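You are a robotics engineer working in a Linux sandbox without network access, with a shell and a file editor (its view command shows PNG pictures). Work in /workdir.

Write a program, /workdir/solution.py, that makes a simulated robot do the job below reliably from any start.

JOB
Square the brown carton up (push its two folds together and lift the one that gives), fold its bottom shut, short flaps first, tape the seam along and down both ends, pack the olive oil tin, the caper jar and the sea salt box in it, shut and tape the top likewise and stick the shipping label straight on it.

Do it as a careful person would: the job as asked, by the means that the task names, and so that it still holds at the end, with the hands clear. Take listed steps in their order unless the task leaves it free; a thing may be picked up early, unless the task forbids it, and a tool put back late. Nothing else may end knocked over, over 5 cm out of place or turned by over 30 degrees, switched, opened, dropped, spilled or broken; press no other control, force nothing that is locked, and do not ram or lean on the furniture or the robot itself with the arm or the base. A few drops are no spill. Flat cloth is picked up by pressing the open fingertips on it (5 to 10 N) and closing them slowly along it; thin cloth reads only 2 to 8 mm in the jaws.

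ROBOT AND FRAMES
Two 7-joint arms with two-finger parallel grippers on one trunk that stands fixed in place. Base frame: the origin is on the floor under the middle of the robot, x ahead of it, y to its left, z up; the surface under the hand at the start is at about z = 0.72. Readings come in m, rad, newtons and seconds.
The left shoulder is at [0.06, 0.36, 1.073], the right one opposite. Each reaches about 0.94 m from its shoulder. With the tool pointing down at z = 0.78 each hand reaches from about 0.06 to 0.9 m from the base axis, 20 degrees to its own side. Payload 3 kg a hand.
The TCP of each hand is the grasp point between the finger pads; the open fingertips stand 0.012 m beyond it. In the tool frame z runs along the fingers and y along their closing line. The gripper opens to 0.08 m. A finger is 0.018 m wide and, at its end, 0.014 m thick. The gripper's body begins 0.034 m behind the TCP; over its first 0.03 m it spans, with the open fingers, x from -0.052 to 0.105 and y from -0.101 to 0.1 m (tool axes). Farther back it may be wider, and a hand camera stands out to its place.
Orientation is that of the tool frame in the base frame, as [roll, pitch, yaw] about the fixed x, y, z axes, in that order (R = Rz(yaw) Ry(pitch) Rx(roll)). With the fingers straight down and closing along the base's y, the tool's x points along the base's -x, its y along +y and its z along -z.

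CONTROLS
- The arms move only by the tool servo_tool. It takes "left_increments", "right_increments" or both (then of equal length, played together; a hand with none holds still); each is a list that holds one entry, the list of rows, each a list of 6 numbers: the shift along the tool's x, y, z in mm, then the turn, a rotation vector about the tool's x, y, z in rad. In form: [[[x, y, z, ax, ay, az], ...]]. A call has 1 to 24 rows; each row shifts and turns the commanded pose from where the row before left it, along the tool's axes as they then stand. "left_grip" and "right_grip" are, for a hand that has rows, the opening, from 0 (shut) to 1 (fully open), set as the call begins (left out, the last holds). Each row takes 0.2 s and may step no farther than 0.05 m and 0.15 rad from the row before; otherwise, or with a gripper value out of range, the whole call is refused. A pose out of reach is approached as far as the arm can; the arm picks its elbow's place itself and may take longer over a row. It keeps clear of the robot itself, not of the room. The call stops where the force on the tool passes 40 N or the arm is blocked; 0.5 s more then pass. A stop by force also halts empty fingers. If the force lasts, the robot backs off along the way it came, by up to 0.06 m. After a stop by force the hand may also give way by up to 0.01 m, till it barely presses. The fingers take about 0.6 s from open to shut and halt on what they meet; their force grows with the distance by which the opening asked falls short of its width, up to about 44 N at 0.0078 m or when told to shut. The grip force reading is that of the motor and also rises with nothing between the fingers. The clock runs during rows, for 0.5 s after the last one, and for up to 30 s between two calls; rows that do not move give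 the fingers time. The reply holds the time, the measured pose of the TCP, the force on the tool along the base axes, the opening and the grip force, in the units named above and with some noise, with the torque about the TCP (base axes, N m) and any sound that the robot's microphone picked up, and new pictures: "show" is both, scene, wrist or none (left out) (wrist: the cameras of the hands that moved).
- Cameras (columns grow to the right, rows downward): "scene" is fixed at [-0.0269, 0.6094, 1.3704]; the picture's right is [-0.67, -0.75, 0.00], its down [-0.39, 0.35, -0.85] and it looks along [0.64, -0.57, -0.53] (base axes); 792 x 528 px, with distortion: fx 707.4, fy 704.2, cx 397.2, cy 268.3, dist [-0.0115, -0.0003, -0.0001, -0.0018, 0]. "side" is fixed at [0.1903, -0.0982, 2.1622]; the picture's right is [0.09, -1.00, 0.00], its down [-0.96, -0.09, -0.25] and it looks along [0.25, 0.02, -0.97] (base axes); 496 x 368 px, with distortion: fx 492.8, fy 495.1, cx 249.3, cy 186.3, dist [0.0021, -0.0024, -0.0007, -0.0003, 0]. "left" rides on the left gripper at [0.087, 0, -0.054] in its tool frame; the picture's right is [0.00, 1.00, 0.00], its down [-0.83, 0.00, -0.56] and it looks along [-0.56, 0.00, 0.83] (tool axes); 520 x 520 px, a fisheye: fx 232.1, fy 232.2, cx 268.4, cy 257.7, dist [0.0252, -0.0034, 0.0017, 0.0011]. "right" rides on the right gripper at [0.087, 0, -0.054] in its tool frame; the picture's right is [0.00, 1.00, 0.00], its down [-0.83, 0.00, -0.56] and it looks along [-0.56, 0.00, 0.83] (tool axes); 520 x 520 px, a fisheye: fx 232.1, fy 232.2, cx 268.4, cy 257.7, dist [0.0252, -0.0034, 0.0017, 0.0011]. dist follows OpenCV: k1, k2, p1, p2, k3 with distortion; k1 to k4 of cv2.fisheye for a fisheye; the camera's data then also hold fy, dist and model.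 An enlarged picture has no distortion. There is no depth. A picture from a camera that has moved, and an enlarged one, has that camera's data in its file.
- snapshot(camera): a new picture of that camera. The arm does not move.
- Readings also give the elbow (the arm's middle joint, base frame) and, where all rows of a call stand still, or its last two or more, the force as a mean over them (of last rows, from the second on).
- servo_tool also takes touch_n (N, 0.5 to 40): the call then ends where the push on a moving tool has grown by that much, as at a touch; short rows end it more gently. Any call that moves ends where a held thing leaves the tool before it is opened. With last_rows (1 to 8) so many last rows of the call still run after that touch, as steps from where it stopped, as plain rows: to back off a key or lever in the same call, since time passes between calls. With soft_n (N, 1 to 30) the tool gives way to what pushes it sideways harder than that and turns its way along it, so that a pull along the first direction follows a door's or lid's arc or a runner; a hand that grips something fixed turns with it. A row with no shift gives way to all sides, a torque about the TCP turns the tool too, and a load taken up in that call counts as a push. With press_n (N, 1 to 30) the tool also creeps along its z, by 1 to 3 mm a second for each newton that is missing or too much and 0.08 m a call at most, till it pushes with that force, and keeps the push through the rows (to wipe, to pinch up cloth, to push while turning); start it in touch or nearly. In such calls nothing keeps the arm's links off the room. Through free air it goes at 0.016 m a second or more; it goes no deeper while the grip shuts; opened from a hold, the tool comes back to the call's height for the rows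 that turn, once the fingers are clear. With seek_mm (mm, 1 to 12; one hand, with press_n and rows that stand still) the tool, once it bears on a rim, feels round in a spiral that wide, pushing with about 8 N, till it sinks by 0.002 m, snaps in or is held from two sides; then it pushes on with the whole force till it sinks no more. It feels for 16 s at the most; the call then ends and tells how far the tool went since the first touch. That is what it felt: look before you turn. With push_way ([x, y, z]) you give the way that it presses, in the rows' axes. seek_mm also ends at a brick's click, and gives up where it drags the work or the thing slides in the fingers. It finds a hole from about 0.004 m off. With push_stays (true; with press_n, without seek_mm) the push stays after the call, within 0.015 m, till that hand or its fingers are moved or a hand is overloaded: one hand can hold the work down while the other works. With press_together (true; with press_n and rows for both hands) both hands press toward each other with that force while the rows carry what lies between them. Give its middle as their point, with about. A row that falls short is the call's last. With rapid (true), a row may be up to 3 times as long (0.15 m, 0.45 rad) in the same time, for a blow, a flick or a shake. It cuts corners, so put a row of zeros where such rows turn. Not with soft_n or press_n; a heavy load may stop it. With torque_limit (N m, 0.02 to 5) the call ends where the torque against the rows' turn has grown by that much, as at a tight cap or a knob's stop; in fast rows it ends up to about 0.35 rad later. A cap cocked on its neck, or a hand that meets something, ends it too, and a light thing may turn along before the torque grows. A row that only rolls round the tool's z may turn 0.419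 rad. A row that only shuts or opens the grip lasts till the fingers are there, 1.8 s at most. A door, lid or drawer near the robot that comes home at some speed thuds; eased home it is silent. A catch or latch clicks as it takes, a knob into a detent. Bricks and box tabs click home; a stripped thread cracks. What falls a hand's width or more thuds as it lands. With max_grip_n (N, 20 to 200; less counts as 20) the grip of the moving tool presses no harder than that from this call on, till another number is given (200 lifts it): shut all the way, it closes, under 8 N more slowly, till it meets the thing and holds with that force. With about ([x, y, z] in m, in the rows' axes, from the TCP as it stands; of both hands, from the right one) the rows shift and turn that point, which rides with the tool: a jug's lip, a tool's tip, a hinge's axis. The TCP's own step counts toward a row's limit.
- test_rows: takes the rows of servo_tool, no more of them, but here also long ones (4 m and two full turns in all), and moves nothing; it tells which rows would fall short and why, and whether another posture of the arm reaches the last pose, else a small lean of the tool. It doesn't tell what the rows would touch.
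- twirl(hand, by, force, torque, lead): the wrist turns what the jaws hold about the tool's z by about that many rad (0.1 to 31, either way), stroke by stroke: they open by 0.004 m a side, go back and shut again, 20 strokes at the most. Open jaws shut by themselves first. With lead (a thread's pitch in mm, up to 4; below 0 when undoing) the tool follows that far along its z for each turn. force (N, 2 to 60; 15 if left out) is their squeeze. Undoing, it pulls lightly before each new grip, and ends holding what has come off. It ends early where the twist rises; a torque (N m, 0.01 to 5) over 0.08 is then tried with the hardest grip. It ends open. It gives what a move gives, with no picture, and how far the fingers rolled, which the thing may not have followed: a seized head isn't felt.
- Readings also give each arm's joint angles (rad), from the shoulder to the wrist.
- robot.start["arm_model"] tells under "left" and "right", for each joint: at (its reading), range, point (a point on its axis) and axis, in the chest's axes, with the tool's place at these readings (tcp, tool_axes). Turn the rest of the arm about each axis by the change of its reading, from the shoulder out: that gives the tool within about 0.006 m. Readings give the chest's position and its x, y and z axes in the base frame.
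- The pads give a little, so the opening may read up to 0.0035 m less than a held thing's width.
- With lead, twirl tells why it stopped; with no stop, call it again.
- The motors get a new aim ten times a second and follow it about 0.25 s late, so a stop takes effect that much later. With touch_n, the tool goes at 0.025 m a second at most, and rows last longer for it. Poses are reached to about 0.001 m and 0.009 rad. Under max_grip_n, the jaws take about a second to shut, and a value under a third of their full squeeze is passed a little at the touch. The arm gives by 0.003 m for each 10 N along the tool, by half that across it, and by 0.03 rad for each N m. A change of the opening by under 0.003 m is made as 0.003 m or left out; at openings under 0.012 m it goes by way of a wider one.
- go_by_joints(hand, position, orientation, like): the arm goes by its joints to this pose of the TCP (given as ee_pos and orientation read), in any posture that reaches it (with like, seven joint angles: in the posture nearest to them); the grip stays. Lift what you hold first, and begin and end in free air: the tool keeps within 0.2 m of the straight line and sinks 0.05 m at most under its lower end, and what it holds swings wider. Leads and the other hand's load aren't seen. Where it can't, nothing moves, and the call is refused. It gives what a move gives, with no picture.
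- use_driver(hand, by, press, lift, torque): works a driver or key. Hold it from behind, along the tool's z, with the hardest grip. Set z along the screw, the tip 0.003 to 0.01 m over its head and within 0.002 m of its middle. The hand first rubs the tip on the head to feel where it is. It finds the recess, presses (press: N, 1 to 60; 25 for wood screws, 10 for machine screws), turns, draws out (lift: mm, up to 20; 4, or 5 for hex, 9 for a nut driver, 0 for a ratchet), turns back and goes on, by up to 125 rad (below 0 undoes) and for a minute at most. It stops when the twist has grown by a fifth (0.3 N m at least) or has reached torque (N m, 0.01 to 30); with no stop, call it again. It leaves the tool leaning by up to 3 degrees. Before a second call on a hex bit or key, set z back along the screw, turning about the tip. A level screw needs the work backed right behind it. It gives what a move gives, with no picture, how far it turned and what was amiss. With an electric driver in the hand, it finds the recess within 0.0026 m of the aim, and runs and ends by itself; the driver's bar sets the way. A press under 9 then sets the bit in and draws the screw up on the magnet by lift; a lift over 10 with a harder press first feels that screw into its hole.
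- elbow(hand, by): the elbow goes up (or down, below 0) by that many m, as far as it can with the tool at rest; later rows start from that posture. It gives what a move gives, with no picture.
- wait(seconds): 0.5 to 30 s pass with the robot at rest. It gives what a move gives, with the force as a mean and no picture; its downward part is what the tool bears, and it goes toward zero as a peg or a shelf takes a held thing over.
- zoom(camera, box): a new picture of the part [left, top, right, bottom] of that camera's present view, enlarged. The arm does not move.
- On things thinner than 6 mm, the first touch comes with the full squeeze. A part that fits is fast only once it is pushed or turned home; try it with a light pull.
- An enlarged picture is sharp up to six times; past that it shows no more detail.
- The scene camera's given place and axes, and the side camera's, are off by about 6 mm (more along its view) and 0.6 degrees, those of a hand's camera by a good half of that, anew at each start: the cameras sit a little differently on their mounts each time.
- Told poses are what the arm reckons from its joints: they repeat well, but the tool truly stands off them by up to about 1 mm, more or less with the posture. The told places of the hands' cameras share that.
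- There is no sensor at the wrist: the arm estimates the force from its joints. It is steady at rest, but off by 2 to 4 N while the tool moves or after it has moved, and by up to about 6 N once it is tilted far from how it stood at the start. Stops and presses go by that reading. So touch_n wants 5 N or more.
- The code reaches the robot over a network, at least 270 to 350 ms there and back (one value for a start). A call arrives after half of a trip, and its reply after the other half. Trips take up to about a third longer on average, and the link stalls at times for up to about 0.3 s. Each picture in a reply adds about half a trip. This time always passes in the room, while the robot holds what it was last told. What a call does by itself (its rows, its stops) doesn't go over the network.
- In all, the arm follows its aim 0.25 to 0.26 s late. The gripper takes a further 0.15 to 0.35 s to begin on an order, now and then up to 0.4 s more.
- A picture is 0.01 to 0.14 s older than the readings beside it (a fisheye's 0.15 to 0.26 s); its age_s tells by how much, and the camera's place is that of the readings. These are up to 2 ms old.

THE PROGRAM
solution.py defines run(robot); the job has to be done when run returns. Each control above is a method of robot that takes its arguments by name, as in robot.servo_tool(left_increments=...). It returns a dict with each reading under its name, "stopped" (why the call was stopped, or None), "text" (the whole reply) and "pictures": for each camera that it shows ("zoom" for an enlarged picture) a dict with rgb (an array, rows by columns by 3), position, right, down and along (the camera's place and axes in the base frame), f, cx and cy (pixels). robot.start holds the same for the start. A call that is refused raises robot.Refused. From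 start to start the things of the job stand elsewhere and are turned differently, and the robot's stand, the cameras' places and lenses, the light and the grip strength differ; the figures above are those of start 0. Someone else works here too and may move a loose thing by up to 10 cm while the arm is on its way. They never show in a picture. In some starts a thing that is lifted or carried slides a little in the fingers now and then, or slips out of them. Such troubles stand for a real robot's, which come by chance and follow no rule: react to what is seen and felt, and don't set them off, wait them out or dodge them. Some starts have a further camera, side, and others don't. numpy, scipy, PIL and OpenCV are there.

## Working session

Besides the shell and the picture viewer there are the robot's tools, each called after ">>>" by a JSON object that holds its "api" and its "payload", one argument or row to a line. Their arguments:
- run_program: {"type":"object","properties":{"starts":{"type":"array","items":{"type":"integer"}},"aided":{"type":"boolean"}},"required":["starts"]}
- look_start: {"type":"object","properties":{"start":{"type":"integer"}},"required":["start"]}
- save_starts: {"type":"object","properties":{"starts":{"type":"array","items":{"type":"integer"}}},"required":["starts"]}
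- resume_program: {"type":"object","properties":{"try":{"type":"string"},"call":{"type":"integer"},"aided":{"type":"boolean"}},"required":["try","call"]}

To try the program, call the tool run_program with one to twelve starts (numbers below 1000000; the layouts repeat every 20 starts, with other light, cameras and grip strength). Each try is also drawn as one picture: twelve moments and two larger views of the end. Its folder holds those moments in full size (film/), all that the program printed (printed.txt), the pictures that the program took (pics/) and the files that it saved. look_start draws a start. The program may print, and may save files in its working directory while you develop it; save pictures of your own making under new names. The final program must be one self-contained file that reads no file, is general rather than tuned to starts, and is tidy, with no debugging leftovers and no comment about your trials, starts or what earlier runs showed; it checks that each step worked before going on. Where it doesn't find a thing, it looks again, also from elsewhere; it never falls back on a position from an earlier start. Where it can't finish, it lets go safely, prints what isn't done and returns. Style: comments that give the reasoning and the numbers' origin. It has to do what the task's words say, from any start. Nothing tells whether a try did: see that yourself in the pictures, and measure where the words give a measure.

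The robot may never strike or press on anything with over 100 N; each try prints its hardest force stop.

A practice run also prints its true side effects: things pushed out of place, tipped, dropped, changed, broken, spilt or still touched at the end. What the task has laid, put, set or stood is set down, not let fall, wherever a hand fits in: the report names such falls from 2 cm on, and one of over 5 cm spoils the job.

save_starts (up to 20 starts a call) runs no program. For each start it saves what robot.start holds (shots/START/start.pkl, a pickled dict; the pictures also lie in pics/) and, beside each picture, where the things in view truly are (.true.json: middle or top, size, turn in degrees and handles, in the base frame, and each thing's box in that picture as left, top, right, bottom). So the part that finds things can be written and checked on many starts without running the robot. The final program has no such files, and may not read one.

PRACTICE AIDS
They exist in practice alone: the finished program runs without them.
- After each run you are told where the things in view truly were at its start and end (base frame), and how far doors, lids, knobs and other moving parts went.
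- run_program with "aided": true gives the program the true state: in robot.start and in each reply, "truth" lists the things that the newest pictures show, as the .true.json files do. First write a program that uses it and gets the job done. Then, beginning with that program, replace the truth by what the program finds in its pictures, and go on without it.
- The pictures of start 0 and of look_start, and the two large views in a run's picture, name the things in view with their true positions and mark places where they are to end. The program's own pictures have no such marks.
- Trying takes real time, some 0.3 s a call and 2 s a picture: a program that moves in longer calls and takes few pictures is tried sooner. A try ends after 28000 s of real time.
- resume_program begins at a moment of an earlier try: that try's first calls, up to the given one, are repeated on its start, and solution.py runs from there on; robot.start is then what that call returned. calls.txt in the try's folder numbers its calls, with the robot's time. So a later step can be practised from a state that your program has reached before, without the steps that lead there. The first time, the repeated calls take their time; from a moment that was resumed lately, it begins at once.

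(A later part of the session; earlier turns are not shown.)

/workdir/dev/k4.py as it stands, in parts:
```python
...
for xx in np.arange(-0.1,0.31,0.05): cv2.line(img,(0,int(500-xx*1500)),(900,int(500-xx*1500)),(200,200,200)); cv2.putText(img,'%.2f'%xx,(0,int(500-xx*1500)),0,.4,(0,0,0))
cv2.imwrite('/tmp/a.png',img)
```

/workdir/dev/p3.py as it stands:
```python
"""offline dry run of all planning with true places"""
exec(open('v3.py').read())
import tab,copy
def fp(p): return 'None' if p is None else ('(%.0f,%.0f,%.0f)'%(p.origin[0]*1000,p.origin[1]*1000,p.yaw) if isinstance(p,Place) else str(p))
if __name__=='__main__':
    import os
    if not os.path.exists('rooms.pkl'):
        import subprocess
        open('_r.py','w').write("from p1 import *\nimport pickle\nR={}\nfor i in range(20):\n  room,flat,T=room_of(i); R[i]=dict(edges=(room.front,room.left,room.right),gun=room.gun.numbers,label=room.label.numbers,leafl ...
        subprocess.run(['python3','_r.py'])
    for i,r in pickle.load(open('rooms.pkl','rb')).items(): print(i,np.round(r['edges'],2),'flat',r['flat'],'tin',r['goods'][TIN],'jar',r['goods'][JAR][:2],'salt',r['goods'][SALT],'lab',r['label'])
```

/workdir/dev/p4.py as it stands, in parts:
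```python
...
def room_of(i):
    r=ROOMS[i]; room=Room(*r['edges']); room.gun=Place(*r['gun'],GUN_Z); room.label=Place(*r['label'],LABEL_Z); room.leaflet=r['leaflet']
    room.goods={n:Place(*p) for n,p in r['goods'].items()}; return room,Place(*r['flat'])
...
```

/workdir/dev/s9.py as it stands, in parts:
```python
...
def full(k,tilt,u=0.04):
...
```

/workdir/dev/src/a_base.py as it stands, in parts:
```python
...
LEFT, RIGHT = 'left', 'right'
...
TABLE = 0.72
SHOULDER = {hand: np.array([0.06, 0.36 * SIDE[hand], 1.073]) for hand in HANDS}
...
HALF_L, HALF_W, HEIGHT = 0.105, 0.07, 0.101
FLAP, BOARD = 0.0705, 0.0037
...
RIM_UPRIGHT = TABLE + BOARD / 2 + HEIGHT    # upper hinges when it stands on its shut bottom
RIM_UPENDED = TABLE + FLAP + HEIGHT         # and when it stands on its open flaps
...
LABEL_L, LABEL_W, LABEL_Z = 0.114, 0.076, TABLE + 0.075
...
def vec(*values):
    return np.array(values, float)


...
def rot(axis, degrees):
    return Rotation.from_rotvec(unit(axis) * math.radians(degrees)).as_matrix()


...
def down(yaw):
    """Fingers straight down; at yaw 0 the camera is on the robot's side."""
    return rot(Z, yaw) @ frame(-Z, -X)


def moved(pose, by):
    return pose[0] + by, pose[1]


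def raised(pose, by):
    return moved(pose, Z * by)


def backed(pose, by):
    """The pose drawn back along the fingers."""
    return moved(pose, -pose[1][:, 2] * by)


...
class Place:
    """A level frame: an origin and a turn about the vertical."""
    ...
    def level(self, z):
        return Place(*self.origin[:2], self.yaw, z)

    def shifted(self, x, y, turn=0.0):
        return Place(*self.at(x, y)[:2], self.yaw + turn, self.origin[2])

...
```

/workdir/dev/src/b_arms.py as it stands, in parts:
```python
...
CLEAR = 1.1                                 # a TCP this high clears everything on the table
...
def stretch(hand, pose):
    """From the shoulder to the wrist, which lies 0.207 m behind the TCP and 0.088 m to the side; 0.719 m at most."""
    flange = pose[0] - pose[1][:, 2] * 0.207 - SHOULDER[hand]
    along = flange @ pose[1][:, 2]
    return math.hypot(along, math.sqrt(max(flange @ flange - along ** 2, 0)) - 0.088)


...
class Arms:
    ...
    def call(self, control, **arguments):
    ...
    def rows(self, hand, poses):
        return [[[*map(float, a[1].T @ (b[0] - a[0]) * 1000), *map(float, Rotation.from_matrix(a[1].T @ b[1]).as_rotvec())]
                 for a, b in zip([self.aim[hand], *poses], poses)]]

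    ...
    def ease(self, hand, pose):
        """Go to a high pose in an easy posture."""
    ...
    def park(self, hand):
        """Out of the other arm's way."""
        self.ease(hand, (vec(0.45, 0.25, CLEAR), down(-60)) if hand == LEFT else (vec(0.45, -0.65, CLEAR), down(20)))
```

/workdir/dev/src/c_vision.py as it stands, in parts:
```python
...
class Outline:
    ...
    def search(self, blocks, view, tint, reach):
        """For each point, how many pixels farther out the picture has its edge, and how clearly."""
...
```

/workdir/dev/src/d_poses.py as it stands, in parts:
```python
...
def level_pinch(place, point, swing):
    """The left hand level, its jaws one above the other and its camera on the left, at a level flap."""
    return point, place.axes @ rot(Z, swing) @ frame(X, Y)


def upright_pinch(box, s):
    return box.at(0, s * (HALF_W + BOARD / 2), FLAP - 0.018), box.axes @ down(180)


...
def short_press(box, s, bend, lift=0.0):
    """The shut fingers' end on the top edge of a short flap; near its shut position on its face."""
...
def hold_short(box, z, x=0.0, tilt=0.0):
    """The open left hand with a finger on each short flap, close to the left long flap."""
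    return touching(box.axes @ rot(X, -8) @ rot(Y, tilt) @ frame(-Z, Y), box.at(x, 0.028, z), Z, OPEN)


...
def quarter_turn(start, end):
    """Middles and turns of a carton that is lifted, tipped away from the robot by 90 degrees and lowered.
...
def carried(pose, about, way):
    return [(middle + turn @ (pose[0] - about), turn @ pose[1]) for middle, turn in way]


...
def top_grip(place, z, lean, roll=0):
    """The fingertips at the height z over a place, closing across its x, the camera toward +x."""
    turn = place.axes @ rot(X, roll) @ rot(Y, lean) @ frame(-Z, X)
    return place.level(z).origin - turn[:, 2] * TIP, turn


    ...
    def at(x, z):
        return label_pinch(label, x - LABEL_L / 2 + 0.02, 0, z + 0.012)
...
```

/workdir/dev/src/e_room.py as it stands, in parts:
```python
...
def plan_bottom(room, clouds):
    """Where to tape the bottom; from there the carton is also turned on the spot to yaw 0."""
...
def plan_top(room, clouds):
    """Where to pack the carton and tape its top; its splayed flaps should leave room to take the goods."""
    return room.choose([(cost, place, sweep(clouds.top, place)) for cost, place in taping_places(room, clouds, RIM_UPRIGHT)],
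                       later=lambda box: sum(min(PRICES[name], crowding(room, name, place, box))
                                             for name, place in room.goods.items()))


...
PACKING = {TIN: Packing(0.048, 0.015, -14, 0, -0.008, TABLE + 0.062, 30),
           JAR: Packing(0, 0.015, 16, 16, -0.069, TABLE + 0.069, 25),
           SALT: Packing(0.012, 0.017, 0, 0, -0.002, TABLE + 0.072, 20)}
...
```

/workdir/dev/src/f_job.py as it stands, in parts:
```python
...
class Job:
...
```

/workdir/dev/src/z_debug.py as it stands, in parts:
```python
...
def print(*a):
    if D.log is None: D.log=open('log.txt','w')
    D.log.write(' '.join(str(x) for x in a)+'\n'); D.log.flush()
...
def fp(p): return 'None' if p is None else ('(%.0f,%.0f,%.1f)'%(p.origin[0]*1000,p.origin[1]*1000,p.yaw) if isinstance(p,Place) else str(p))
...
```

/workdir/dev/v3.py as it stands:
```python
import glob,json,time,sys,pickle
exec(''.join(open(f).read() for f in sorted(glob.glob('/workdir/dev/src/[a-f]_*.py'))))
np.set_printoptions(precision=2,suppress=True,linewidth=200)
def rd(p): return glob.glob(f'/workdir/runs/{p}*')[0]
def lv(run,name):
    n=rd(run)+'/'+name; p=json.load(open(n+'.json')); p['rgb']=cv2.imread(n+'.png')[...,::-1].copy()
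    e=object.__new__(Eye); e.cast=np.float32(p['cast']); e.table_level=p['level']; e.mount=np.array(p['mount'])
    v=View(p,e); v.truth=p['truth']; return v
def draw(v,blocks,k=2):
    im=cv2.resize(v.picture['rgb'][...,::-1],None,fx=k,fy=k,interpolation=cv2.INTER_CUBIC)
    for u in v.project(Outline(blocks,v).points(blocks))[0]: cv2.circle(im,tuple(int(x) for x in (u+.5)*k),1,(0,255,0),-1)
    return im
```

```bash
cd /workdir; for k in 8 10 12; do echo == $k; sed -n 10,24p runs/070_start$k/log.txt | cut -c1-150 | grep -v find_; done; sed -n '28,32p' runs/070_start8/q.txt | sed 's/L(.*R(/R(/'; grep -E '^(2[0-3]) ' runs/070_start10/q.txt | sed 's/L(.*R(/R(/';  grep -E '^(1[4-8]) ' runs/070_start12/q.txt | sed 's/L(.*R(/R(/'; for k in 9 11; do grep -A7 '^\[2' runs/070_start$k/log.txt | cut -c1-250; grep -B2 '^\[2' runs/070_start$k/log.txt | cut -c1-120; done; cat dev/p4.py | head -40; cat dev/p5.py
```

```text
== 8
  plan_clamping (473,-181,-10.0)  0.0s
  cal e(-0.4,-0.2,-0.1)max0.8 dyaw-0.1  ['(3.1,0.4,5.3,-2.4,5.4,4.2)', '(-1.7,2.2,-3.9,-2.5,0.0,-1.8)'] (480,-50,-8.1)
[1] squaring the carton #8 t11
  plan_squaring (420,-65,-32.1)  8.8s
  plan_sliding (0.025, 45, 0)  0.3s
  hover v010l (0.0,1.1) -0.1 a0.92 b0.00
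  hover v013l (-0.1,1.2) -0.0 a0.84 b0.01
  #22 see (426,-64,-25.9) d(6,1) (2) a0.93 e(-0.8,-0.1,-0.3)max1.2 
  plan_squaring (411,-109,-25.9)  1.8s
  plan_sliding (0, 0, 0)  0.0s
  hover v024l (1.4,0.7) -0.1 a0.76 b0.01
  hover v027l (1.2,1.1) -0.1 a0.77 b0.01
  #32 servo right hand out of reach, approached as far as the arm can: row 1 (row 1: joint 4 at its end (1 is at the shoulder); short by 0.005 m and 0
squaring the carton: a pose was out of reach
  TROUBLE1 #32 square:1671 slide_flat:1665 see_carton:1471 views_round:1431 rise:371 move:346 
== 10
  plan_clamping (425,-114,0.0)  0.0s
  cal e(0.3,-0.9,-0.1)max1.3 dyaw0.0  ['(-0.6,-2.3,7.2,-2.9,-1.4,-3.8)', '(3.7,1.7,2.5,-2.2,5.7,-0.0)'] (370,-23,-7.0)
[1] squaring the carton #8 t12
  plan_squaring (400,-23,-19.0)  6.2s
  plan_sliding (0, 0, 0)  0.0s
  hover v010l (-0.7,0.6) 0.1 a0.77 b0.00
  hover v013l (-0.6,-0.5) 0.0 a0.69 b0.00
  #22 see (399,-24,-19.1) d(-1,-0) (2) a0.93 e(0.1,-1.1,-0.2)max1.6 
  plan_squaring (399,-24,-19.1)  6.1s
  #23 servo right hand out of reach, approached as far as the arm can: row 10 (row 10: joint 4 at its end (1 is at the shoulder); short by 0.006 m and
squaring the carton: a pose was out of reach
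  TROUBLE1 #23 square:1679 hover:1507 go:357 move:346 
  #28 servo right hand out of reach, approached as far as the arm can: row 1 (row 1: joint 4 at its end (1 is at the shoulder); short by 0.004 m and 0
  #30 servo right hand out of reach, approached as far as the arm can: row 1 (row 1: joint 4 at its end (1 is at the shoulder); short by 0.032 m and 0
  #35 see (399,-23,-19.0) d(0,0) (2) a0.93 e(0.4,-0.8,-0.3)max1.4 
== 12
  plan_clamping (473,-181,0.0)  0.0s
  cal e(-0.7,-1.1,-0.2)max1.6 dyaw-0.1  ['(-0.5,0.3,0.0,-3.9,2.6,4.9)', '(1.3,-2.5,1.4,-2.5,-1.8,1.4)'] (407,-108,-15.1)
[1] squaring the carton #8 t12
  plan_squaring (407,-153,-27.1)  5.4s
  plan_sliding (0, 0, 0)  0.0s
  hover v010l (0.9,-0.1) -0.5 a0.82 b0.00
  hover v013l (-0.5,0.1) -0.2 a0.76 b0.00
  #18 servo right hand out of reach, approached as far as the arm can: row 1 (row 1: the arm would meet the robot's body; short by 0.013 m and 0.0 rad
squaring the carton: a pose was out of reach
  TROUBLE1 #18 square:1671 slide_flat:1665 see_carton:1471 views_round:1431 rise:371 move:346 
  #23 servo right hand out of reach, approached as far as the arm can: row 1 (row 1: joint 4 at its end (1 is at the shoulder); short by 0.009 m and 0
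  #25 servo right hand out of reach, approached as far as the arm can: row 1 (row 1: joint 4 at its end (1 is at the shoulder); short by 0.044 m and 0
  #26 servo right hand out of reach, approached as far as the arm can: row 1 (row 1: joint 4 at its end (1 is at the shoulder); short by 0.044 m and 0
  #27 servo right hand out of reach, approached as far as the arm can: row 1 (row 1: joint 4 at its end (1 is at the shoulder); short by 0.044 m and 0
squaring the carton: a pose was out of reach
48 80 servo R(331,-275,799) F(-0,-0,-2) o80.2 q(-0.4,0.1,0.5,3.0,-0.5,0.1,-0.5)
52 83 servo R(331,-275,799) F(-0,-0,-2) o80.2 q(-0.4,0.1,0.5,3.0,-0.5,0.1,-0.5)
53 84 servo R(331,-275,799) F(-0,-0,-2) o80.2 q(-0.4,0.1,0.5,3.0,-0.5,0.1,-0.5)
54 85 servo R(331,-275,799) F(-1,-0,-2) o80.2 q(-0.4,0.1,0.5,3.0,-0.5,0.1,-0.5)
55 86 servo R(331,-275,799) F(-0,-0,-2) o80.2 q(-0.4,0.1,0.5,3.0,-0.5,0.1,-0.5)
20 42 go_by R(446,-188,1006) F(0,1,1) o80.0 q(-0.1,-0.3,0.4,2.5,0.5,1.0,-2.2)
23 53 servo R(316,-272,843) F(-0,-1,-0) o49.9 q(-0.7,-0.8,1.4,3.0,1.5,0.9,-1.9)
15 29 servo R(358,-288,745) F(0,0,12) o79.9 q(0.1,0.4,-0.1,2.8,-1.3,-0.0,-0.0)
16 32 servo R(323,-319,745) F(1,3,11) o79.9 q(0.0,0.4,-0.1,2.7,-1.9,-0.1,0.7)
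17 34 servo R(322,-319,762) F(1,1,2) o79.9 q(0.2,0.3,-0.4,2.9,-1.5,-0.1,0.2)
18 35 servo R(322,-319,791) F(-2,-1,2) o79.9 q(-0.3,0.1,0.2,3.0,-0.9,0.0,-0.3)
[2] turning its bottom up #75 t148
  plan_short_flaps (472,-206,80.0)  0.0s
  #78 test_ left hand would fall short: row 1, 2, 3, 4, 5 (row 1: the arm would meet the other arm; short by 0.083 m and 0.768 rad; another posture of the arm reaches the last pose)
  #79 test_ left hand would fall short: row 15, 16, 17, 18, 19, 20, 21 (row 15: joint 6 at its end (1 is at the shoulder); short by 0.005 m and 0.035 rad; another posture of the arm reaches the last pose)
  #80 test_ left hand would fall short: row 1, 2, 3, 4, 5, 6, 7 (row 1: the arm would meet the other arm; short by 0.087 m and 0.768 rad; another posture of the arm reaches the last pose)
  #81 test_ left hand would fall short: row 2, 3, 4, 5, 6, 7 (row 2: joint 5 at its end (1 is at the shoulder); short by 0.111 m and 0.506 rad; another posture of the arm reaches the last pose)
turning its bottom up: the arm cannot turn the carton from where it is
  TROUBLE1 #81 upend:1741 tip_over:1719 
  hover v061l (1.0,2.5) 0.3 a0.86 b0.10
  #75 see (431,-290,-23.5) d(-1,2) (56) a0.87 e(-0.9,0.1,-0.2)max1.9 dyaw-0.5 lw=56
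[2] turning its bottom up #75 t148
[2] turning its bottom up #55 t105
  plan_short_flaps (472,-206,80.0)  0.0s
  #58 test_ left hand would fall short: row 1, 2, 3, 4, 5, 6, 7, 8, 9, 10 (row 1: the arm would meet the other arm; short by 0.112 m and 0.942 rad; another posture of the arm reaches the last pose)
  #59 test_ left hand would fall short: row 1, 2, 3, 4, 5, 6, 7, 8, 9, 10, 16, 17, 18, 19, 20, 21 (row 1: the arm would meet the other arm; short by 0.112 m and 1.082 rad; another posture of the arm reaches the last pose)
  #60 test_ left hand would fall short: row 1, 2, 3, 4, 5, 6, 7, 8, 9, 10, 11 (row 1: the arm would meet the other arm; short by 0.113 m and 0.89 rad; another posture of the arm reaches the last pose)
  #61 test_ left hand would fall short: row 1, 2, 3, 4, 5, 6, 7, 8, 9, 10, 11 (row 1: the arm would meet the other arm; short by 0.112 m and 1.239 rad; another posture of the arm reaches the last pose)
turning its bottom up: the arm cannot turn the carton from where it is
  TROUBLE1 #61 upend:1741 tip_over:1719 
  #44 FORCE right (-5,-26,-0)
  #55 see (402,-265,-13.4) d(-0,1) (56) a0.88 e(-0.9,-0.3,-0.0)max1.5 dyaw-0.4 lw=57
[2] turning its bottom up #55 t105
exec(open('p3.py').read().split("if __name__")[0])
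ROOMS=pickle.load(open('rooms.pkl','rb')); CL=Clouds()
def room_of(i):
    r=ROOMS[i]; room=Room(*r['edges']); room.gun=Place(*r['gun'],GUN_Z); room.label=Place(*r['label'],LABEL_Z); room.leaflet=r['leaflet']
    room.goods={n:Place(*p) for n,p in r['goods'].items()}; return room,Place(*r['flat'])
def picture(room,clouds,title=''):
    k=500; im=np.full((330,480,3),255,np.uint8); P=lambda p:np.stack([(0.33-p[...,1])*k*.93,(0.9-p[...,0])*k*.93],-1).astype(np.int32)
    cv2.polylines(im,[P(np.array([[room.front,room.left],[room.front,room.right],[.95,room.right],[.95,room.left]]))],True,(200,120,0))
    for pts,c in clouds:
        if pts is not None:
            for u in P(pts[pts[:,2]<TABLE+0.07][:,:2]): cv2.circle(im,tuple(map(int,u)),1,c,-1)
    g=np.stack(np.meshgrid(np.arange(.2,.95,.002),np.arange(-.7,.35,.002)),-1).reshape(-1,2); g=np.c_[g,np.full(len(g),TABLE+.02)]
    for n,s in room.solids().items():
        if n=='label': g[:,2]=LABEL_Z-.001
        m=(g@s[:,:3].T-s[:,3]).max(1)<0; g[:,2]=TABLE+.02; u=P(g[m,:2]); u=u[(u>=0).all(1)&(u[:,0]<480)&(u[:,1]<330)]
        im[u[:,1],u[:,0]]={TIN:(0,160,0),JAR:(160,0,160),SALT:(255,0,0)}.get(n,(90,90,90))
    cv2.putText(im,title,(4,322),0,.5,(0,0,255),1); return im
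if __name__=='__main__':
    ims=[]
    for i in (0,1,3,7,9,13,15,16,17):
        room,flat=room_of(i); b=plan_bottom(room,CL); sq=plan_squaring(room,CL,flat); c=plan_clamping(room,CL,b.choice); t=plan_top(room,CL); s=plan_short_flaps(room,CL,b.choice)
        ims.append(picture(room,[(c.points,(150,220,220)),(t.points,(220,220,150)),(s.points,(200,200,200)),(sq.points,(120,120,255))],f'{i} '+' '.join(k+''.join(n[-3] for n in p.blocking) for k,p in zip('QBCTS',(sq,b,c,t,s)))))
    cv2.imwrite('/tmp/a.jpg',np.vstack([np.hstack(ims[k:k+3]) for k in (0,3,6)]))
exec(open("p4.py").read().split("\nif __name__")[0])
class Dry(Job):
    def __init__(s,i): s.clouds=CL; s.room,flat=room_of(i); s.expect('lying',flat,[2]); s.log=f'{i:2d} '
    def cleared(s,planner,*a):
        room=s.room; room.stuck=set()
        while True:
            plan=planner(room,*a)
            if plan.choice is None: raise Trouble(planner.__name__)
            for n in plan.blocking:
                if not s.set_aside(n,plan.points): room.stuck.add(n); s.log+=f'[stuck {n[-3:]}]'; break
            else:
                g=min((v,k) for k,v in room.gaps(plan.points,room.solids()).items() if not(planner is plan_pick and k==a[0])) if plan.points is not None else (1,'')
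                s.log+=planner.__name__[5:8]+(fp(plan.choice) if planner in(plan_squaring,plan_labelling,plan_pick) else '')+(f'<{g[1][-4:]}{g[0]*1000:.0f}>' if g[0]<0.01 else '')+' '
                return plan.choice
    def set_aside(s,n,needed):
        grip=plan_pick(s.room,n,s.carton_solid(),False).choice
        spot=grip and plan_parking(s.room,n,grip,s.carton_solid(),needed,s.wanted,s.top).choice
        if spot: s.log+=f'[{n[-3:]}>{fp(spot)}]'; s.room.goods[n]=spot
        return spot
    def run(s):
        room=s.room; b=plan_bottom(room,CL); s.station=b.choice
        t=plan_top(room,CL); s.top=t.choice; s.wanted=np.vstack([b.points,t.points,plan_short_flaps(room,CL,s.station).points,plan_clamping(room,CL,s.station).points])
        g=s.cleared(plan_squaring,CL,s.box)
        if g.apart(s.box)>.001 or abs(g.yaw-s.box.yaw)>1: s.cleared(plan_sliding,s.box,g)
        s.expect('lying',g.shifted(0,-SQUARE_DRIFT),[59])
        s.expect('upended',s.cleared(plan_short_flaps,CL,s.station),[0]*5)
        s.expect('upended',s.cleared(plan_bottom,CL),[0,90,90,90,90])
        s.expect('upended',s.cleared(plan_clamping,CL,s.box),[0,90,90,90,90])
        s.expect('on end',s.cleared(plan_on_end,CL,s.box),[0]*4)
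        s.top=s.cleared(plan_top,CL)
        for n in GOODS:
            if crowding(room,n,room.goods[n],s.top)>8 and not s.set_aside(n,sweep(CL.top,s.top)()): s.log+='(later '+n[-3:]+')'
        s.expect('upright',s.top,[0,0,-77,0,-77]); s.carton_solid=lambda:open_carton(s.top)
        for n in GOODS:
            if plan_pick(room,n,s.carton_solid(),True).choice is None:
                if not s.set_aside(n,dots(s.carton_blocks())): raise Trouble('no pick '+n)
            s.cleared(plan_pick,n,s.carton_solid(),True); del room.goods[n]
        s.cleared(plan_labelling,CL,s.box)
if __name__=='__main__':
  for i in map(int,sys.argv[1:]):
    d=Dry(i); t=time.time()
    try: d.run()
    except Trouble as e: d.log+='FAIL '+str(e)
    print(d.log,'%.0fs'%(time.time()-t),flush=True)
```

```bash
cd /workdir/dev; cat e44.py; python3 - <<'EOF'
exec(open("p4.py").read().split("\nif __name__")[0])
for i in range(20):
    room,flat=room_of(i); o=vec(room.front,room.left,0)
    rel=lambda p:'(%3.0f,%4.0f,%4.0f)'%(*((p.origin-o)[:2]*1000),p.yaw)
    print(f'{i:2d} {room.front:.3f} {room.left:.3f} flat',rel(flat.shifted(0,-HALF_W)),'gun',rel(room.gun),'lab',rel(room.label),*[n[-3:]+rel(p) for n,p in room.goods.items()],'%.0f'%((room.leaflet[0]-room.front)*1000))
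EOF
nproc
```

```text
def run(robot):
    job=Job(robot); arms=job.arms; arms.park(RIGHT)
    global print
    out=print
    import builtins
    for x in (0.39,0.42,0.45,0.48,0.52,0.56):
        line=f'{x:.2f} '
        for y in (-0.34,-0.28,-0.22,-0.15,-0.06,0.04):
            first=True
            for yaw in (0,-30,-15,15,30):
                flat=Place(x,y,yaw); rise=math.radians(57)
                lean = vec(0, -math.cos(rise), math.sin(rise)) * HALF_W
                middle = flat.shifted(0, lean[1]).level(TABLE + BOARD + lean[2])
                point = flat.at(*(2 * lean + vec(0.021 - HEIGHT / 2 - FLAP, 0.017, 1.5 * BOARD)))
                print=lambda *a:None
                if first: arms.ease(LEFT, (vec(*point[:2], CLEAR) + vec(-0.03, 0.05, 0), down(-90))); first=False; res={}
                way=quarter_turn(middle,Place(0.48,-0.19,-10,RIM_UPENDED - HEIGHT / 2)); s=''
                for swing in (-8,-20,-35,-50):
                    pinch = level_pinch(middle, point, swing)
                    before = moved(pinch, -middle.x * 0.045)
                    approach = [(before[0] + Z * 0.15 - middle.x * 0.02, rot(middle.y, 40) @ pinch[1]), before]
                    t=arms.call('test_rows',left_increments=arms.rows(LEFT,[*approach, pinch, *carried(pinch, middle.origin, way)]))['text']
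                    s+='.' if 'fall short' not in t else 'A' if 'other arm' in t else 'B' if 'body' in t else 'J' if 'joint' in t else '?'
                res[yaw]=s
            line+=f'| {y:.2f}: '+' '.join(res[k] for k in sorted(res))+' '
        out(line)
 0 0.350 0.284 flat (184,-370,  29) gun (123,-670,  11) lab (432,-228,   1) tin( 72, -95, -86) jar(411,-110,  45) box(281,-124, -80) 490
 1 0.344 0.188 flat (164,-390, -12) gun (104,-684,  10) lab (364,-235,  13) tin(108,-110, 249) jar(418,-105,   0) box(263, -82, -24) 482
 2 0.390 0.288 flat (159,-385,  18) gun (159,-694,  11) lab (352,-216,   3) tin( 86, -47,  13) jar(192,-134,  45) box(435, -93, -21) 466
 3 0.344 0.136 flat (169,-405,  27) gun (178,-680,  12) lab (382,-255,  -8) tin(123, -36,  25) jar(135,-153,   0) box(448,-124, -32) 498
 4 0.294 0.290 flat (251,-393,  -5) gun (214,-680,   7) lab (408,-215,  21) tin(131,-146, 183) jar( 64, -56,   0) box(292,-129, -44) 494
 5 0.344 0.190 flat (173,-387,   0) gun (126,-699,  10) lab (397,-237,  -0) tin( 73, -27, -37) jar(250, -57,  37) box(409,-104,  82) 498
 6 0.350 0.290 flat (124,-394,  -0) gun (109,-684,  10) lab (363,-326, -20) tin(126, -74, 225) jar(239,-171,   0) box(366,-101, -12) 492
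 7 0.302 0.142 flat (114,-369,  -5) gun (106,-690,  10) lab (410,-192, -23) tin(103, -90, 200) jar(288,-158,   0) box(332, -63,  73) 484
 8 0.244 0.182 flat (226,-302,  -8) gun (156,-647,  31) lab (410,-191, -18) tin( 83, -27,  51) jar(227, -40, -90) box(368, -68,  12) 430
 9 0.300 0.088 flat (170,-383,  -0) gun (122,-695,  10) lab (395,-234,  -0) tin(165, -10, -25) jar(107,-145, -90) box(366, -54, -88) 494
10 0.244 0.294 flat (116,-387,  -7) gun (115,-699,  14) lab (361,-311,   5) tin( 76, -97, -51) jar(270, -45, -90) box(286,-168, -40) 478
11 0.296 0.132 flat (253,-399,   9) gun (173,-673,   8) lab (418,-185, -11) tin(116, -81,  39) jar(385, -42,   0) box(261, -93,  55) 476
12 0.250 0.236 flat (139,-413, -15) gun (192,-678,  14) lab (360,-219,  -7) tin(191,-144,  -7) jar(381,-106,   0) box(161,  -1,  18) 464
13 0.340 0.242 flat (140,-398,  14) gun (167,-691,  12) lab (360,-277,  12) tin( 78,-103,  78) jar(275, -70, -90) box(175,-124, -82) 480
14 0.250 0.194 flat (238,-380,   0) gun (152,-687,  11) lab (422,-204,  13) tin(138, -54, -68) jar( 67,-195,   0) box(370, -61,  63) 420
15 0.404 0.190 flat (129,-315, -15) gun (136,-640,   8) lab (351,-353,  20) tin(145, -15, 203) jar(275, -94,   0) box(431,-130,   4) 478
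16 0.300 0.086 flat (152,-388,   4) gun (178,-683,   9) lab (365,-171, -20) tin( 90,-104, -59) jar(221,-141, -56) box(245, -48, -87) 476
17 0.302 0.130 flat (150,-392, -33) gun (101,-675,  10) lab (443,-199,   5) tin( 85, -97, 234) jar(240,-148,   0) box(350, -93,  78) 474
18 0.248 0.192 flat (167,-388,  -2) gun (154,-689,  10) lab (399,-224,  -5) tin(114,-115,  62) jar(265,-110, -45) box(368,-104,  17) 452
19 0.398 0.190 flat (151,-388,   2) gun (113,-682,   8) lab (364,-303, -17) tin(114,-108, 257) jar(217, -76,  45) box(372, -69, -16) 492
2
```

```bash
cd /workdir; for d in runs/06[5-9]* runs/070*; do echo -n "$(basename $d): "; awk '/^\[/{s=$1} /test_/{n[s]++} END{for(k in n) printf "%s %d  ",k,n[k]; print ""}' $d/log.txt 2>/dev/null; done; grep -h "test_" runs/070_start{1,3,5,6,7,13}/log.txt | cut -c1-170; cat runs/06[78]*/log.txt | head -20
```

```text
065_start0: 
065_start1: 
065_start2: 
065_start3: 
066_start0: 
066_start1: 
066_start2: 
066_start3: [2] 16  
066_start4: 
066_start5: 
066_start6: 
066_start7: [2] 1  
067_start5: 
068_start0: 
068_start1: 
068_start2: 
068_start3: 
068_start4: 
068_start5: 
068_start6: 
068_start7: [2] 1  
069_start1: 
069_start2: 
069_start4: 
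070_start1: 
070_start10: 
070_start11: [2] 16  
070_start12: 
070_start13: [2] 1  
070_start3: [2] 1  
070_start4: 
070_start5: 
070_start6: 
070_start7: [2] 1  
070_start8: 
070_start9: [2] 16  
  #79 test_ left hand would fall short: row 1, 2, 3, 4, 5, 6, 7 (row 1: the arm would meet the other arm; short by 0.028 m and 0.227 rad; another posture of the arm reach
  #44 test_ left hand would fall short: row 1, 2 (row 1: the arm would meet the other arm; short by 0.032 m and 0.279 rad; another posture of the arm reaches the last pos
  #58 test_ left hand would fall short: row 1, 2, 3 (row 1: the arm would meet the other arm; short by 0.009 m and 0.07 rad; another posture of the arm reaches the last p
0.39 | -0.34: AAAA AAAA AAAA AAAA AAAA | -0.28: AAAA AAAA AAAA AAAA AAAA | -0.22: B.JJ AA.J AAAA AAAA AAAA | -0.15: B.JJ BBJJ ABBJ AAAJ AAAA | -0.06: B.JJ BBBJ BBBJ BBBJ AA.J | 0.04: JBJJ BBBJ BBBJ BBBJ ...J 
0.42 | -0.34: AAAA AAAA AAAA AAAA AAAA | -0.28: AAJJ AAAA AAAA AAAA AAAA | -0.22: ..JJ A..J AAAJ AAAA AAAA | -0.15: ..JJ ..JJ A..J AA.J AAAA | -0.06: ..JJ ..JJ ...J B..J AA.J | 0.04: BBJJ ..JJ B.JJ ...J ...J 
0.45 | -0.34: AAJJ AAAA AAAA AAAA ?AAA | -0.28: ..JJ AA.J AAAJ AAAA AAAA | -0.22: ..JJ ..JJ AA.J AAA. AAAA | -0.15: ..JJ ..JJ A..J AA.J AAAA | -0.06: .JJJ ..JJ ...J A..J AA.J | 0.04: BBJJ ..JJ ..JJ ...J ...J 
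0.48 | -0.34: ..JJ AA.J AAAJ AAAA ??AA | -0.28: ..JJ A..J AAAJ AAAA AAAA | -0.22: ..JJ ..JJ AA.J AAA. AAAA | -0.15: .JJJ ..JJ ...J AA.J AAA. | -0.06: .JJJ ..JJ ...J ...J AA.J | 0.04: JJJJ ..JJ ..JJ ...J ...J 
[0] finding the things #1 t1
  find_gun gun (473,-386,11.3) e(0.0,1.5,0.3)
  find_label bel (781,56,0.8) e(-1.1,-2.0,-0.2)
  find_good tin (420,189,-86.4) e(2.6,0.5,0.6)
  find_good jar (761,174,0.0) e(1.6,0.4,0.0)
  find_good box (630,160,-80.0) e(-1.7,1.1,-0.0)
  plan_bottom (487,-188,37.8)  0.0s
  plan_top (466,-144,42.0)  0.6s
  plan_short_flaps (467,-188,80.0)  0.0s
  plan_clamping (487,-158,0.0)  0.0s
  cal e(-0.7,-0.0,-0.1)max1.2 dyaw0.1  ['(1.5,-0.1,0.0,-1.2,3.8,2.4)', '(-0.4,0.1,-2.5,-0.6,-1.9,-1.3)'] (499,-24,29.1)
[1] squaring the carton #8 t12
  plan_squaring (484,36,29.1) ['olive oil tin'] 6.3s
  find_good tin (420,190,-87.4) e(1.2,0.1,-0.4)
  plan_pick (180, 0, 0)  0.0s
  plan_parking (485,254,-155.4)  8.4s
```

```bash
cd /workdir/dev; cat > e48.py <<'EOF'
import re
def run(robot):
    job=Job(robot); arms=job.arms; arms.park(RIGHT)
    global print
    out=print; print=lambda *a:None
    arms.ease(LEFT,(vec(0.38,-0.03,CLEAR),down(-90)))
    for x in (0.40,0.43,0.46,0.50,0.55):
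        line=f'{x:.2f} '
        for y in (-0.36,-0.30,-0.24,-0.17,-0.08,0.03):
            res={}
            for yaw in (-30,-15,0,15,30):
                flat=Place(x,y,yaw); rise=math.radians(57)
                lean = vec(0, -math.cos(rise), math.sin(rise)) * HALF_W
                middle = flat.shifted(0, lean[1]).level(TABLE + BOARD + lean[2])
                point = flat.at(*(2 * lean + vec(0.021 - HEIGHT / 2 - FLAP, 0.017, 1.5 * BOARD)))
                way=quarter_turn(middle,Place(0.47,-0.19,-10,RIM_UPENDED - HEIGHT / 2)); s=''
                for swing in (-8,-20,-35):
                    pinch = level_pinch(middle, point, swing)
                    before = moved(pinch, -middle.x * 0.045)
                    approach = [(before[0] + Z * 0.15 + middle.y * 0.1 - middle.x * 0.01, rot(middle.y, 40) @ pinch[1]), before]
                    t=arms.call('test_rows',left_increments=arms.rows(LEFT,[*approach, pinch, *carried(pinch, middle.origin, way)]))['text']
                    c='.' if 'fall short' not in t else 'A' if 'other arm' in t else 'B' if 'body' in t else re.search(r'joint (\d)',t).group(1) if 'at its end' in t else '?'
                    if c!='.':
                        row=int(re.search(r'row (\d+)',t).group(1)); c+='^' if row==1 else '_' if row<4 else '~'
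                    s+=c.ljust(2)
                res[yaw]=s
            line+=f'\n  {y:5.2f}: '+' | '.join(res[k] for k in sorted(res))+' '
        out(line)
EOF
./B e48.py
```

```text
(no output)
```

>>> {"api": "run_program", "payload": {
  "starts": [5],
  "aided": true
}}

```text
start 5: the program ran to its end; ended at 160 s after 455 calls; force stops 0; side effects: none; picture: runs/073_start5/film.png
truly, at the start (base frame, m): brown carton middle [0.518, -0.125, 0.722], turned -90.0 degrees; olive oil tin middle [0.422, 0.16, 0.74], turned -38.0 degrees; brown carton inside top [0.473, -0.125, 0.793], turned -90.0 degrees; caper jar middle [0.596, 0.136, 0.753], turned -19.0 degrees; sea salt box middle [0.755, 0.088, 0.74], turned -99.0 degrees; shipping label middle [0.743, -0.045, 0.795], turned -90.0 degrees; brown carton back top flap middle [0.604, -0.265, 0.731], turned to 0.0 degrees (shut 90.0, open 0.0); brown carton back wall middle [0.518, -0.265, 0.731], turned to 178.0 degrees (shut 90.0, open 0.0); brown carton front top flap middle [0.604, -0.125, 0.722], turned to 0.0 degrees (shut 90.0, open 0.0); green lid middle [0.513, 0.265, 0.732], turned -90.0 degrees; brown carton right top flap middle [0.6, -0.3, 0.724], turned to -0.0 degrees (shut 90.0, open 0.0); brown carton left top flap middle [0.6, -0.09, 0.728], turned to 0.0 degrees (shut 90.0, open 0.0); blue lid middle [0.598, 0.265, 0.732], turned -90.0 degrees; brown carton right wall middle [0.518, -0.3, 0.724], turned to 2.0 degrees (shut 90.0, open 0.0); brown carton left wall middle [0.518, -0.09, 0.728], turned to 2.0 degrees (shut 90.0, open 0.0); black lid middle [0.428, 0.265, 0.732], turned -90.0 degrees
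truly, at the end (base frame, m): brown carton middle [0.518, -0.125, 0.722], turned -90.0 degrees; olive oil tin middle [0.422, 0.16, 0.74], turned -38.0 degrees; brown carton inside top [0.473, -0.125, 0.793], turned -90.0 degrees; caper jar middle [0.596, 0.136, 0.753], turned -19.0 degrees; sea salt box middle [0.755, 0.088, 0.74], turned -99.0 degrees; shipping label middle [0.743, -0.045, 0.795], turned -90.0 degrees; brown carton left bottom flap middle [0.436, -0.09, 0.728], turned to 0.0 degrees (shut 90.0, open 0.0); brown carton front bottom flap middle [0.432, -0.125, 0.722], turned to 0.0 degrees (shut 90.0, open 0.0); brown carton left wall middle [0.518, -0.09, 0.728], turned to 2.0 degrees (shut 90.0, open 0.0); red tape gun middle [0.552, -0.476, 0.749], turned 10.0 degrees; brown carton left top flap middle [0.6, -0.09, 0.728], turned to 0.0 degrees (shut 90.0, open 0.0); brown carton back bottom flap middle [0.432, -0.265, 0.731], turned to 0.0 degrees (shut 90.0, open 0.0)
truly, parts that move: brown carton back top flap turns from 90 (shut) to 0 (open) degrees: 0 at the start, 0 to 0 on the way, 0 at the end; brown carton back wall turns from 90 (shut) to 0 (open) degrees: 178 at the start, 178 to 178 on the way, 178 at the end; brown carton front top flap turns from 90 (shut) to 0 (open) degrees: 0 at the start, 0 to 0 on the way, 0 at the end; brown carton right top flap turns from 90 (shut) to 0 (open) degrees: -0 at the start, -0 to -0 on the way, -0 at the end; brown carton left top flap turns from 90 (shut) to 0 (open) degrees: 0 at the start, 0 to 0 on the way, 0 at the end; brown carton right wall turns from 90 (shut) to 0 (open) degrees: 2 at the start, 2 to 2 on the way, 2 at the end; brown carton left wall turns from 90 (shut) to 0 (open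) degrees: 2 at the start, 2 to 2 on the way, 2 at the end; brown carton left bottom flap turns from 90 (shut) to 0 (open) degrees: 0 at the start, 0 to 0 on the way, 0 at the end
```

```bash
cd /workdir; cat runs/073*/log.txt
```

```text
0.40 
  -0.36: B_. B_ | A^A^B_ | A^A^A^ | A^A^A^ | A^A^A^ 
  -0.30: B_. 1_ | B_B_.  | A^A^B_ | A^A^A^ | A^A^A^ 
  -0.24: B_. ?_ | B_B_.  | A_B_.  | A^A^A^ | A^A^A^ 
  -0.17: B_. 5_ | B_B_5~ | B_B_.  | A^B_.  | A^A^A^ 
  -0.08: B_5~5_ | B_B_1~ | B_B_B_ | . . .  | A_B_.  
   0.03: 4^4^4^ | 4^B_4^ | B_4^B_ | . B_.  | . . .  
0.43 
  -0.36: A~. 5_ | A^A_.  | A^A^A^ | A^A^A^ | A^A^A^ 
  -0.30: . . B_ | B_. .  | A^A^B_ | A^A^A^ | A^A^A^ 
  -0.24: . . 2_ | . . .  | A_B_.  | A^A^A_ | A^A^A^ 
  -0.17: . . 5_ | . . 5~ | A~. .  | A_B_.  | A^A^A_ 
  -0.08: . 5_5_ | . . 5_ | . . .  | . . .  | A_B_.  
   0.03: 4_4_4_ | . . 4_ | . . 5~ | . . .  | . . .  
0.46 
  -0.36: A~. 5_ | A_B_.  | A^A^A_ | A^A^A^ | A^A^A^ 
  -0.30: . . 5_ | B_. .  | A^A_.  | A^A^A^ | A^A^A^ 
  -0.24: . . 5_ | . . 5~ | A_A~.  | A^A^B_ | A^A^A^ 
  -0.17: . 1_5_ | . . 1_ | . . .  | A_B_.  | A^A^A_ 
  -0.08: . 5_5_ | . . 5_ | . . .  | . . .  | A_B_.  
   0.03: 4_4_4_ | . . 4_ | . . 1~ | . . .  | . . .  
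0.50 
  -0.36: . . 5_ | A_. .  | A^A^B_ | A^A^A^ | A^A^A^ 
  -0.30: . . 5_ | A~. .  | A^A_.  | A^A^A^ | A^A^A^ 
  -0.24: . . 5_ | . . 5~ | A_. .  | A^A^B_ | A^A^A^ 
  -0.17: . 5_5_ | . . 5_ | . . .  | A_B_.  | A^A^A_ 
  -0.08: . 5_5_ | . . 5_ | . . 6~ | . . .  | A_. .  
   0.03: 5_2_4_ | . 5_5_ | . . 1~ | . . .  | . . .  
0.55 
  -0.36: . . 5_ | B_. .  | A_A_.  | A^A^A^ | A^A^A^ 
  -0.30: . 5_5_ | . . 5~ | A_B_.  | A^A^A_ | A^A^A^ 
  -0.24: . 5_5_ | . . 5_ | B_. .  | A_A_.  | A^A^A^ 
  -0.17: . 2_5_ | . . 5_ | . . .  | A_. .  | A_A_.  
  -0.08: 5_5_5_ | . . 2_ | . . 5~ | . . .  | . . .  
   0.03: 5_2_2_ | . 5_5_ | . . 5_ | . . .  | . . .  
```

```bash
cd /workdir/dev; cat > k7.py <<'EOF'
exec(open('v3.py').read())
rows=[]
for l in open('/workdir/runs/073_start5/log.txt'):
    if ':' not in l: x=float(l); continue
    y=float(l.split(':')[0]); cells=l.rstrip('\n').split(': ')[1].split(' | ')
    for yaw,c in zip((-30,-15,0,15,30),cells):
        for k,swing in enumerate((-8,-20,-35)):
            flat=Place(x,y,yaw); pinch=level_pinch(flat,flat.at(-0.0995,-0.059,0.123),swing); w=backed(moved(pinch,-flat.x*0.045),0.207)[0]
            az=math.degrees(math.atan2(w[1]-0.36,w[0]-0.06))
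            rows.append((c[2*k:2*k+2].strip(),w[0],w[1],yaw+swing,yaw+swing-az,np.hypot(w[0]-0.06,w[1]-0.36)))
pickle.dump(rows,open('/tmp/rows.pkl','wb'))
im=np.full((620,1000,3),255,np.uint8)
for c,wx,wy,phi,rel,d in rows:
    col={'.':(0,170,0),'A':(0,0,255),'B':(0,130,255)}.get(c[0],(255,0,0))
    if c[0] in '.AB': cv2.circle(im,(int((0.25-wy)*800),int((0.36-wx)*1500)),3,col,-1)
    if c[0] not in 'AB': cv2.circle(im,(int(640+rel*2.6),int((0.8-d)*850)),3,col,-1)
for v in np.arange(-.4,.21,.1): cv2.putText(im,'%.1f'%v,(int((0.25-v)*800)-12,612),0,.4,(0,0,0)); cv2.line(im,(int((0.25-v)*800),0),(int((0.25-v)*800),600),(220,220,220))
for v in np.arange(0,.35,.05): cv2.putText(im,'%.2f'%v,(0,int((0.36-v)*1500)),0,.4,(0,0,0)); cv2.line(im,(30,int((0.36-v)*1500)),(560,int((0.36-v)*1500)),(220,220,220))
for v in range(-20,121,20): cv2.putText(im,str(v),(int(640+v*2.6)-8,612),0,.4,(0,0,0)); cv2.line(im,(int(640+v*2.6),0),(int(640+v*2.6),600),(220,220,220))
for v in np.arange(.2,.8,.1): cv2.putText(im,'%.1f'%v,(965,int((0.8-v)*850)),0,.4,(0,0,0))
cv2.imwrite('/tmp/a.png',im)
EOF
python3 k7.py
```

```text
(no output)
```

View /tmp/a.png

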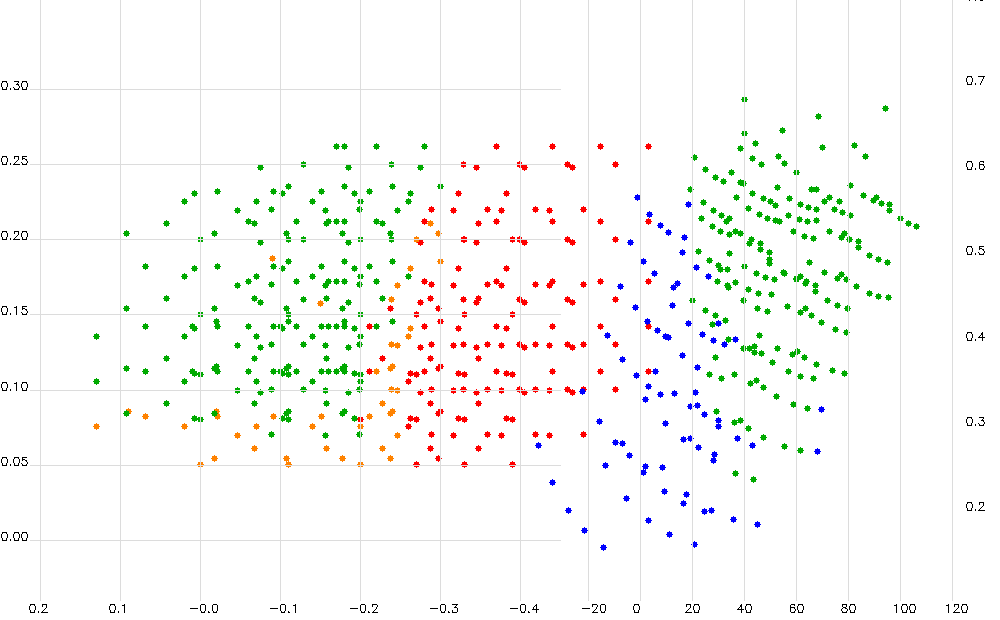

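```bash
cd /workdir/dev; cat > p8.py <<'EOF'
exec(open("p4.py").read().split("\nif __name__")[0])
def db(p): v=p.origin-SHOULDER[RIGHT]; return 'd%.2f b%2.0f y%.0f'%(np.hypot(*v[:2]),np.degrees(np.arctan2(v[1],v[0])),p.yaw)
for b in (4,8,12,16,22,30,40):
  for d in (.42,.45,.48):
    x,y,_=SHOULDER[RIGHT]+rot(Z,b)@X*d; box=Place(x,y,24+.7*b-130*(d-.44),RIM_UPRIGHT)
    def fl(h,s): return [f(stretch(h,short_press(box,s,bend,lift)) for bend,lift in ((0,.08),(0,0),(25,0),(45,0),(70,0),(45,.1),(105,0))) for f in (min,max)]
    pk=[]
    for n,p in PACKING.items():
        pose=top_grip(box.shifted(p.x,0),p.z,p.put_lean); ab=backed(pose,.05); pk.append(stretch(LEFT,raised(ab,.98-ab[0][2])))
    spot=box.shifted(LABEL_L / 2, HALF_W + BOARD - LABEL_W / 2)
    print(b,d,fp(box),'near L %.3f far L %.3f far R %.3f-%.3f'%(fl(LEFT,-1)[1],fl(LEFT,1)[1],*fl(RIGHT,1)),'pack',np.round(pk,3).tolist(),'short %.3f'%stretch(LEFT,hold_short(box,.12,.01,18)),'lab %.3f'%stretch(LEFT,top_grip(spot.shifted(-0.019,0),RIM_UPRIGHT+.08,0)),
      'pinch %.3f'%stretch(LEFT,raised(upright_pinch(box.level(RIM_UPENDED),1),.1)))
for i in range(20):
    room,flat=room_of(i); b=plan_bottom(room,CL); t=plan_top(room,CL); print(i,db(b.choice),b.blocking,db(t.choice),t.blocking,'%.1f'%t.cost)
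EOF
python3 p8.py
```

```text
4 0.42 (479,-331,29) near L 0.722 far L 0.734 far R 0.429-0.517 pack [0.729, 0.728, 0.729] short 0.675 lab 0.688 pinch 0.672
4 0.45 (509,-329,26) near L 0.717 far L 0.767 far R 0.462-0.551 pack [0.742, 0.743, 0.743] short 0.698 lab 0.706 pinch 0.686
4 0.48 (539,-327,22) near L 0.713 far L 0.799 far R 0.495-0.584 pack [0.756, 0.759, 0.757] short 0.722 lab 0.726 pinch 0.702
8 0.42 (476,-302,32) near L 0.703 far L 0.703 far R 0.430-0.519 pack [0.703, 0.701, 0.703] short 0.647 lab 0.660 pinch 0.647
8 0.45 (506,-297,28) near L 0.696 far L 0.734 far R 0.463-0.552 pack [0.715, 0.715, 0.715] short 0.668 lab 0.677 pinch 0.659
8 0.48 (535,-293,24) near L 0.690 far L 0.766 far R 0.496-0.585 pack [0.727, 0.729, 0.728] short 0.691 lab 0.696 pinch 0.674
12 0.42 (471,-273,35) near L 0.683 far L 0.670 far R 0.431-0.520 pack [0.676, 0.674, 0.676] short 0.617 lab 0.632 pinch 0.621
12 0.45 (500,-266,31) near L 0.675 far L 0.701 far R 0.464-0.553 pack [0.687, 0.686, 0.687] short 0.637 lab 0.648 pinch 0.632
12 0.48 (530,-260,27) near L 0.667 far L 0.732 far R 0.497-0.586 pack [0.698, 0.7, 0.699] short 0.658 lab 0.664 pinch 0.644
16 0.42 (464,-244,38) near L 0.664 far L 0.637 far R 0.432-0.522 pack [0.649, 0.647, 0.649] short 0.587 lab 0.603 pinch 0.594
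16 0.45 (493,-236,34) near L 0.653 far L 0.667 far R 0.465-0.554 pack [0.658, 0.657, 0.658] short 0.605 lab 0.617 pinch 0.603
16 0.48 (521,-228,30) near L 0.643 far L 0.696 far R 0.498-0.587 pack [0.668, 0.669, 0.669] short 0.625 lab 0.632 pinch 0.614
22 0.42 (449,-203,42) near L 0.634 far L 0.586 far R 0.434-0.523 pack [0.608, 0.604, 0.607] short 0.541 lab 0.559 pinch 0.554
22 0.45 (477,-191,38) near L 0.620 far L 0.614 far R 0.467-0.556 pack [0.614, 0.613, 0.614] short 0.557 lab 0.570 pinch 0.561
22 0.48 (505,-180,34) near L 0.608 far L 0.642 far R 0.499-0.589 pack [0.622, 0.622, 0.622] short 0.574 lab 0.583 pinch 0.569
30 0.42 (424,-150,48) near L 0.594 far L 0.516 far R 0.436-0.526 pack [0.552, 0.547, 0.551] short 0.478 lab 0.499 pinch 0.501
30 0.45 (450,-135,44) near L 0.577 far L 0.541 far R 0.468-0.558 pack [0.555, 0.551, 0.554] short 0.490 lab 0.506 pinch 0.503
30 0.48 (476,-120,40) near L 0.560 far L 0.567 far R 0.500-0.591 pack [0.559, 0.557, 0.559] short 0.505 lab 0.516 pinch 0.507
40 0.42 (382,-90,55) near L 0.546 far L 0.426 far R 0.438-0.528 pack [0.482, 0.474, 0.48] short 0.398 lab 0.422 pinch 0.436
40 0.45 (405,-71,51) near L 0.524 far L 0.447 far R 0.470-0.560 pack [0.479, 0.474, 0.478] short 0.405 lab 0.425 pinch 0.432
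40 0.48 (428,-51,47) near L 0.502 far L 0.470 far R 0.502-0.592 pack [0.478, 0.475, 0.478] short 0.415 lab 0.429 pinch 0.431
0 d0.46 b30 y42 [] d0.46 b30 y42 [] 2.5
1 d0.44 b20 y38 [] d0.42 b24 y43 [] 6.4
2 d0.47 b23 y37 [] d0.47 b23 y37 [] 8.5
3 d0.44 b20 y38 [] d0.45 b 6 y27 [] 10.3
4 d0.45 b30 y43 [] d0.44 b30 y45 [] 4.2
5 d0.44 b20 y38 [] d0.43 b23 y42 [] 3.8
6 d0.46 b28 y41 [] d0.45 b30 y43 [] 3.7
7 d0.44 b20 y38 [] d0.44 b10 y31 [] 4.2
8 d0.45 b24 y39 [] d0.42 b31 y48 [] 10.9
9 d0.44 b20 y38 [] d0.46 b 4 y24 [] 7.3
10 d0.43 b32 y48 [] d0.42 b37 y52 [] 7.3
11 d0.44 b20 y38 [] d0.44 b 9 y30 [] 2.4
12 d0.45 b24 y39 [] d0.44 b24 y40 [] 10.3
13 d0.44 b20 y38 [] d0.44 b31 y46 [] 4.4
14 d0.44 b20 y38 [] d0.46 b18 y34 [] 7.2
15 d0.47 b19 y33 [] d0.47 b20 y34 [] 8.8
16 d0.44 b18 y36 [] d0.44 b 4 y27 [] 3.4
17 d0.44 b20 y38 [] d0.45 b10 y30 [] 5.1
18 d0.44 b20 y38 [] d0.44 b16 y35 [] 12.4
19 d0.46 b14 y32 [] d0.47 b23 y37 [] 6.2
```

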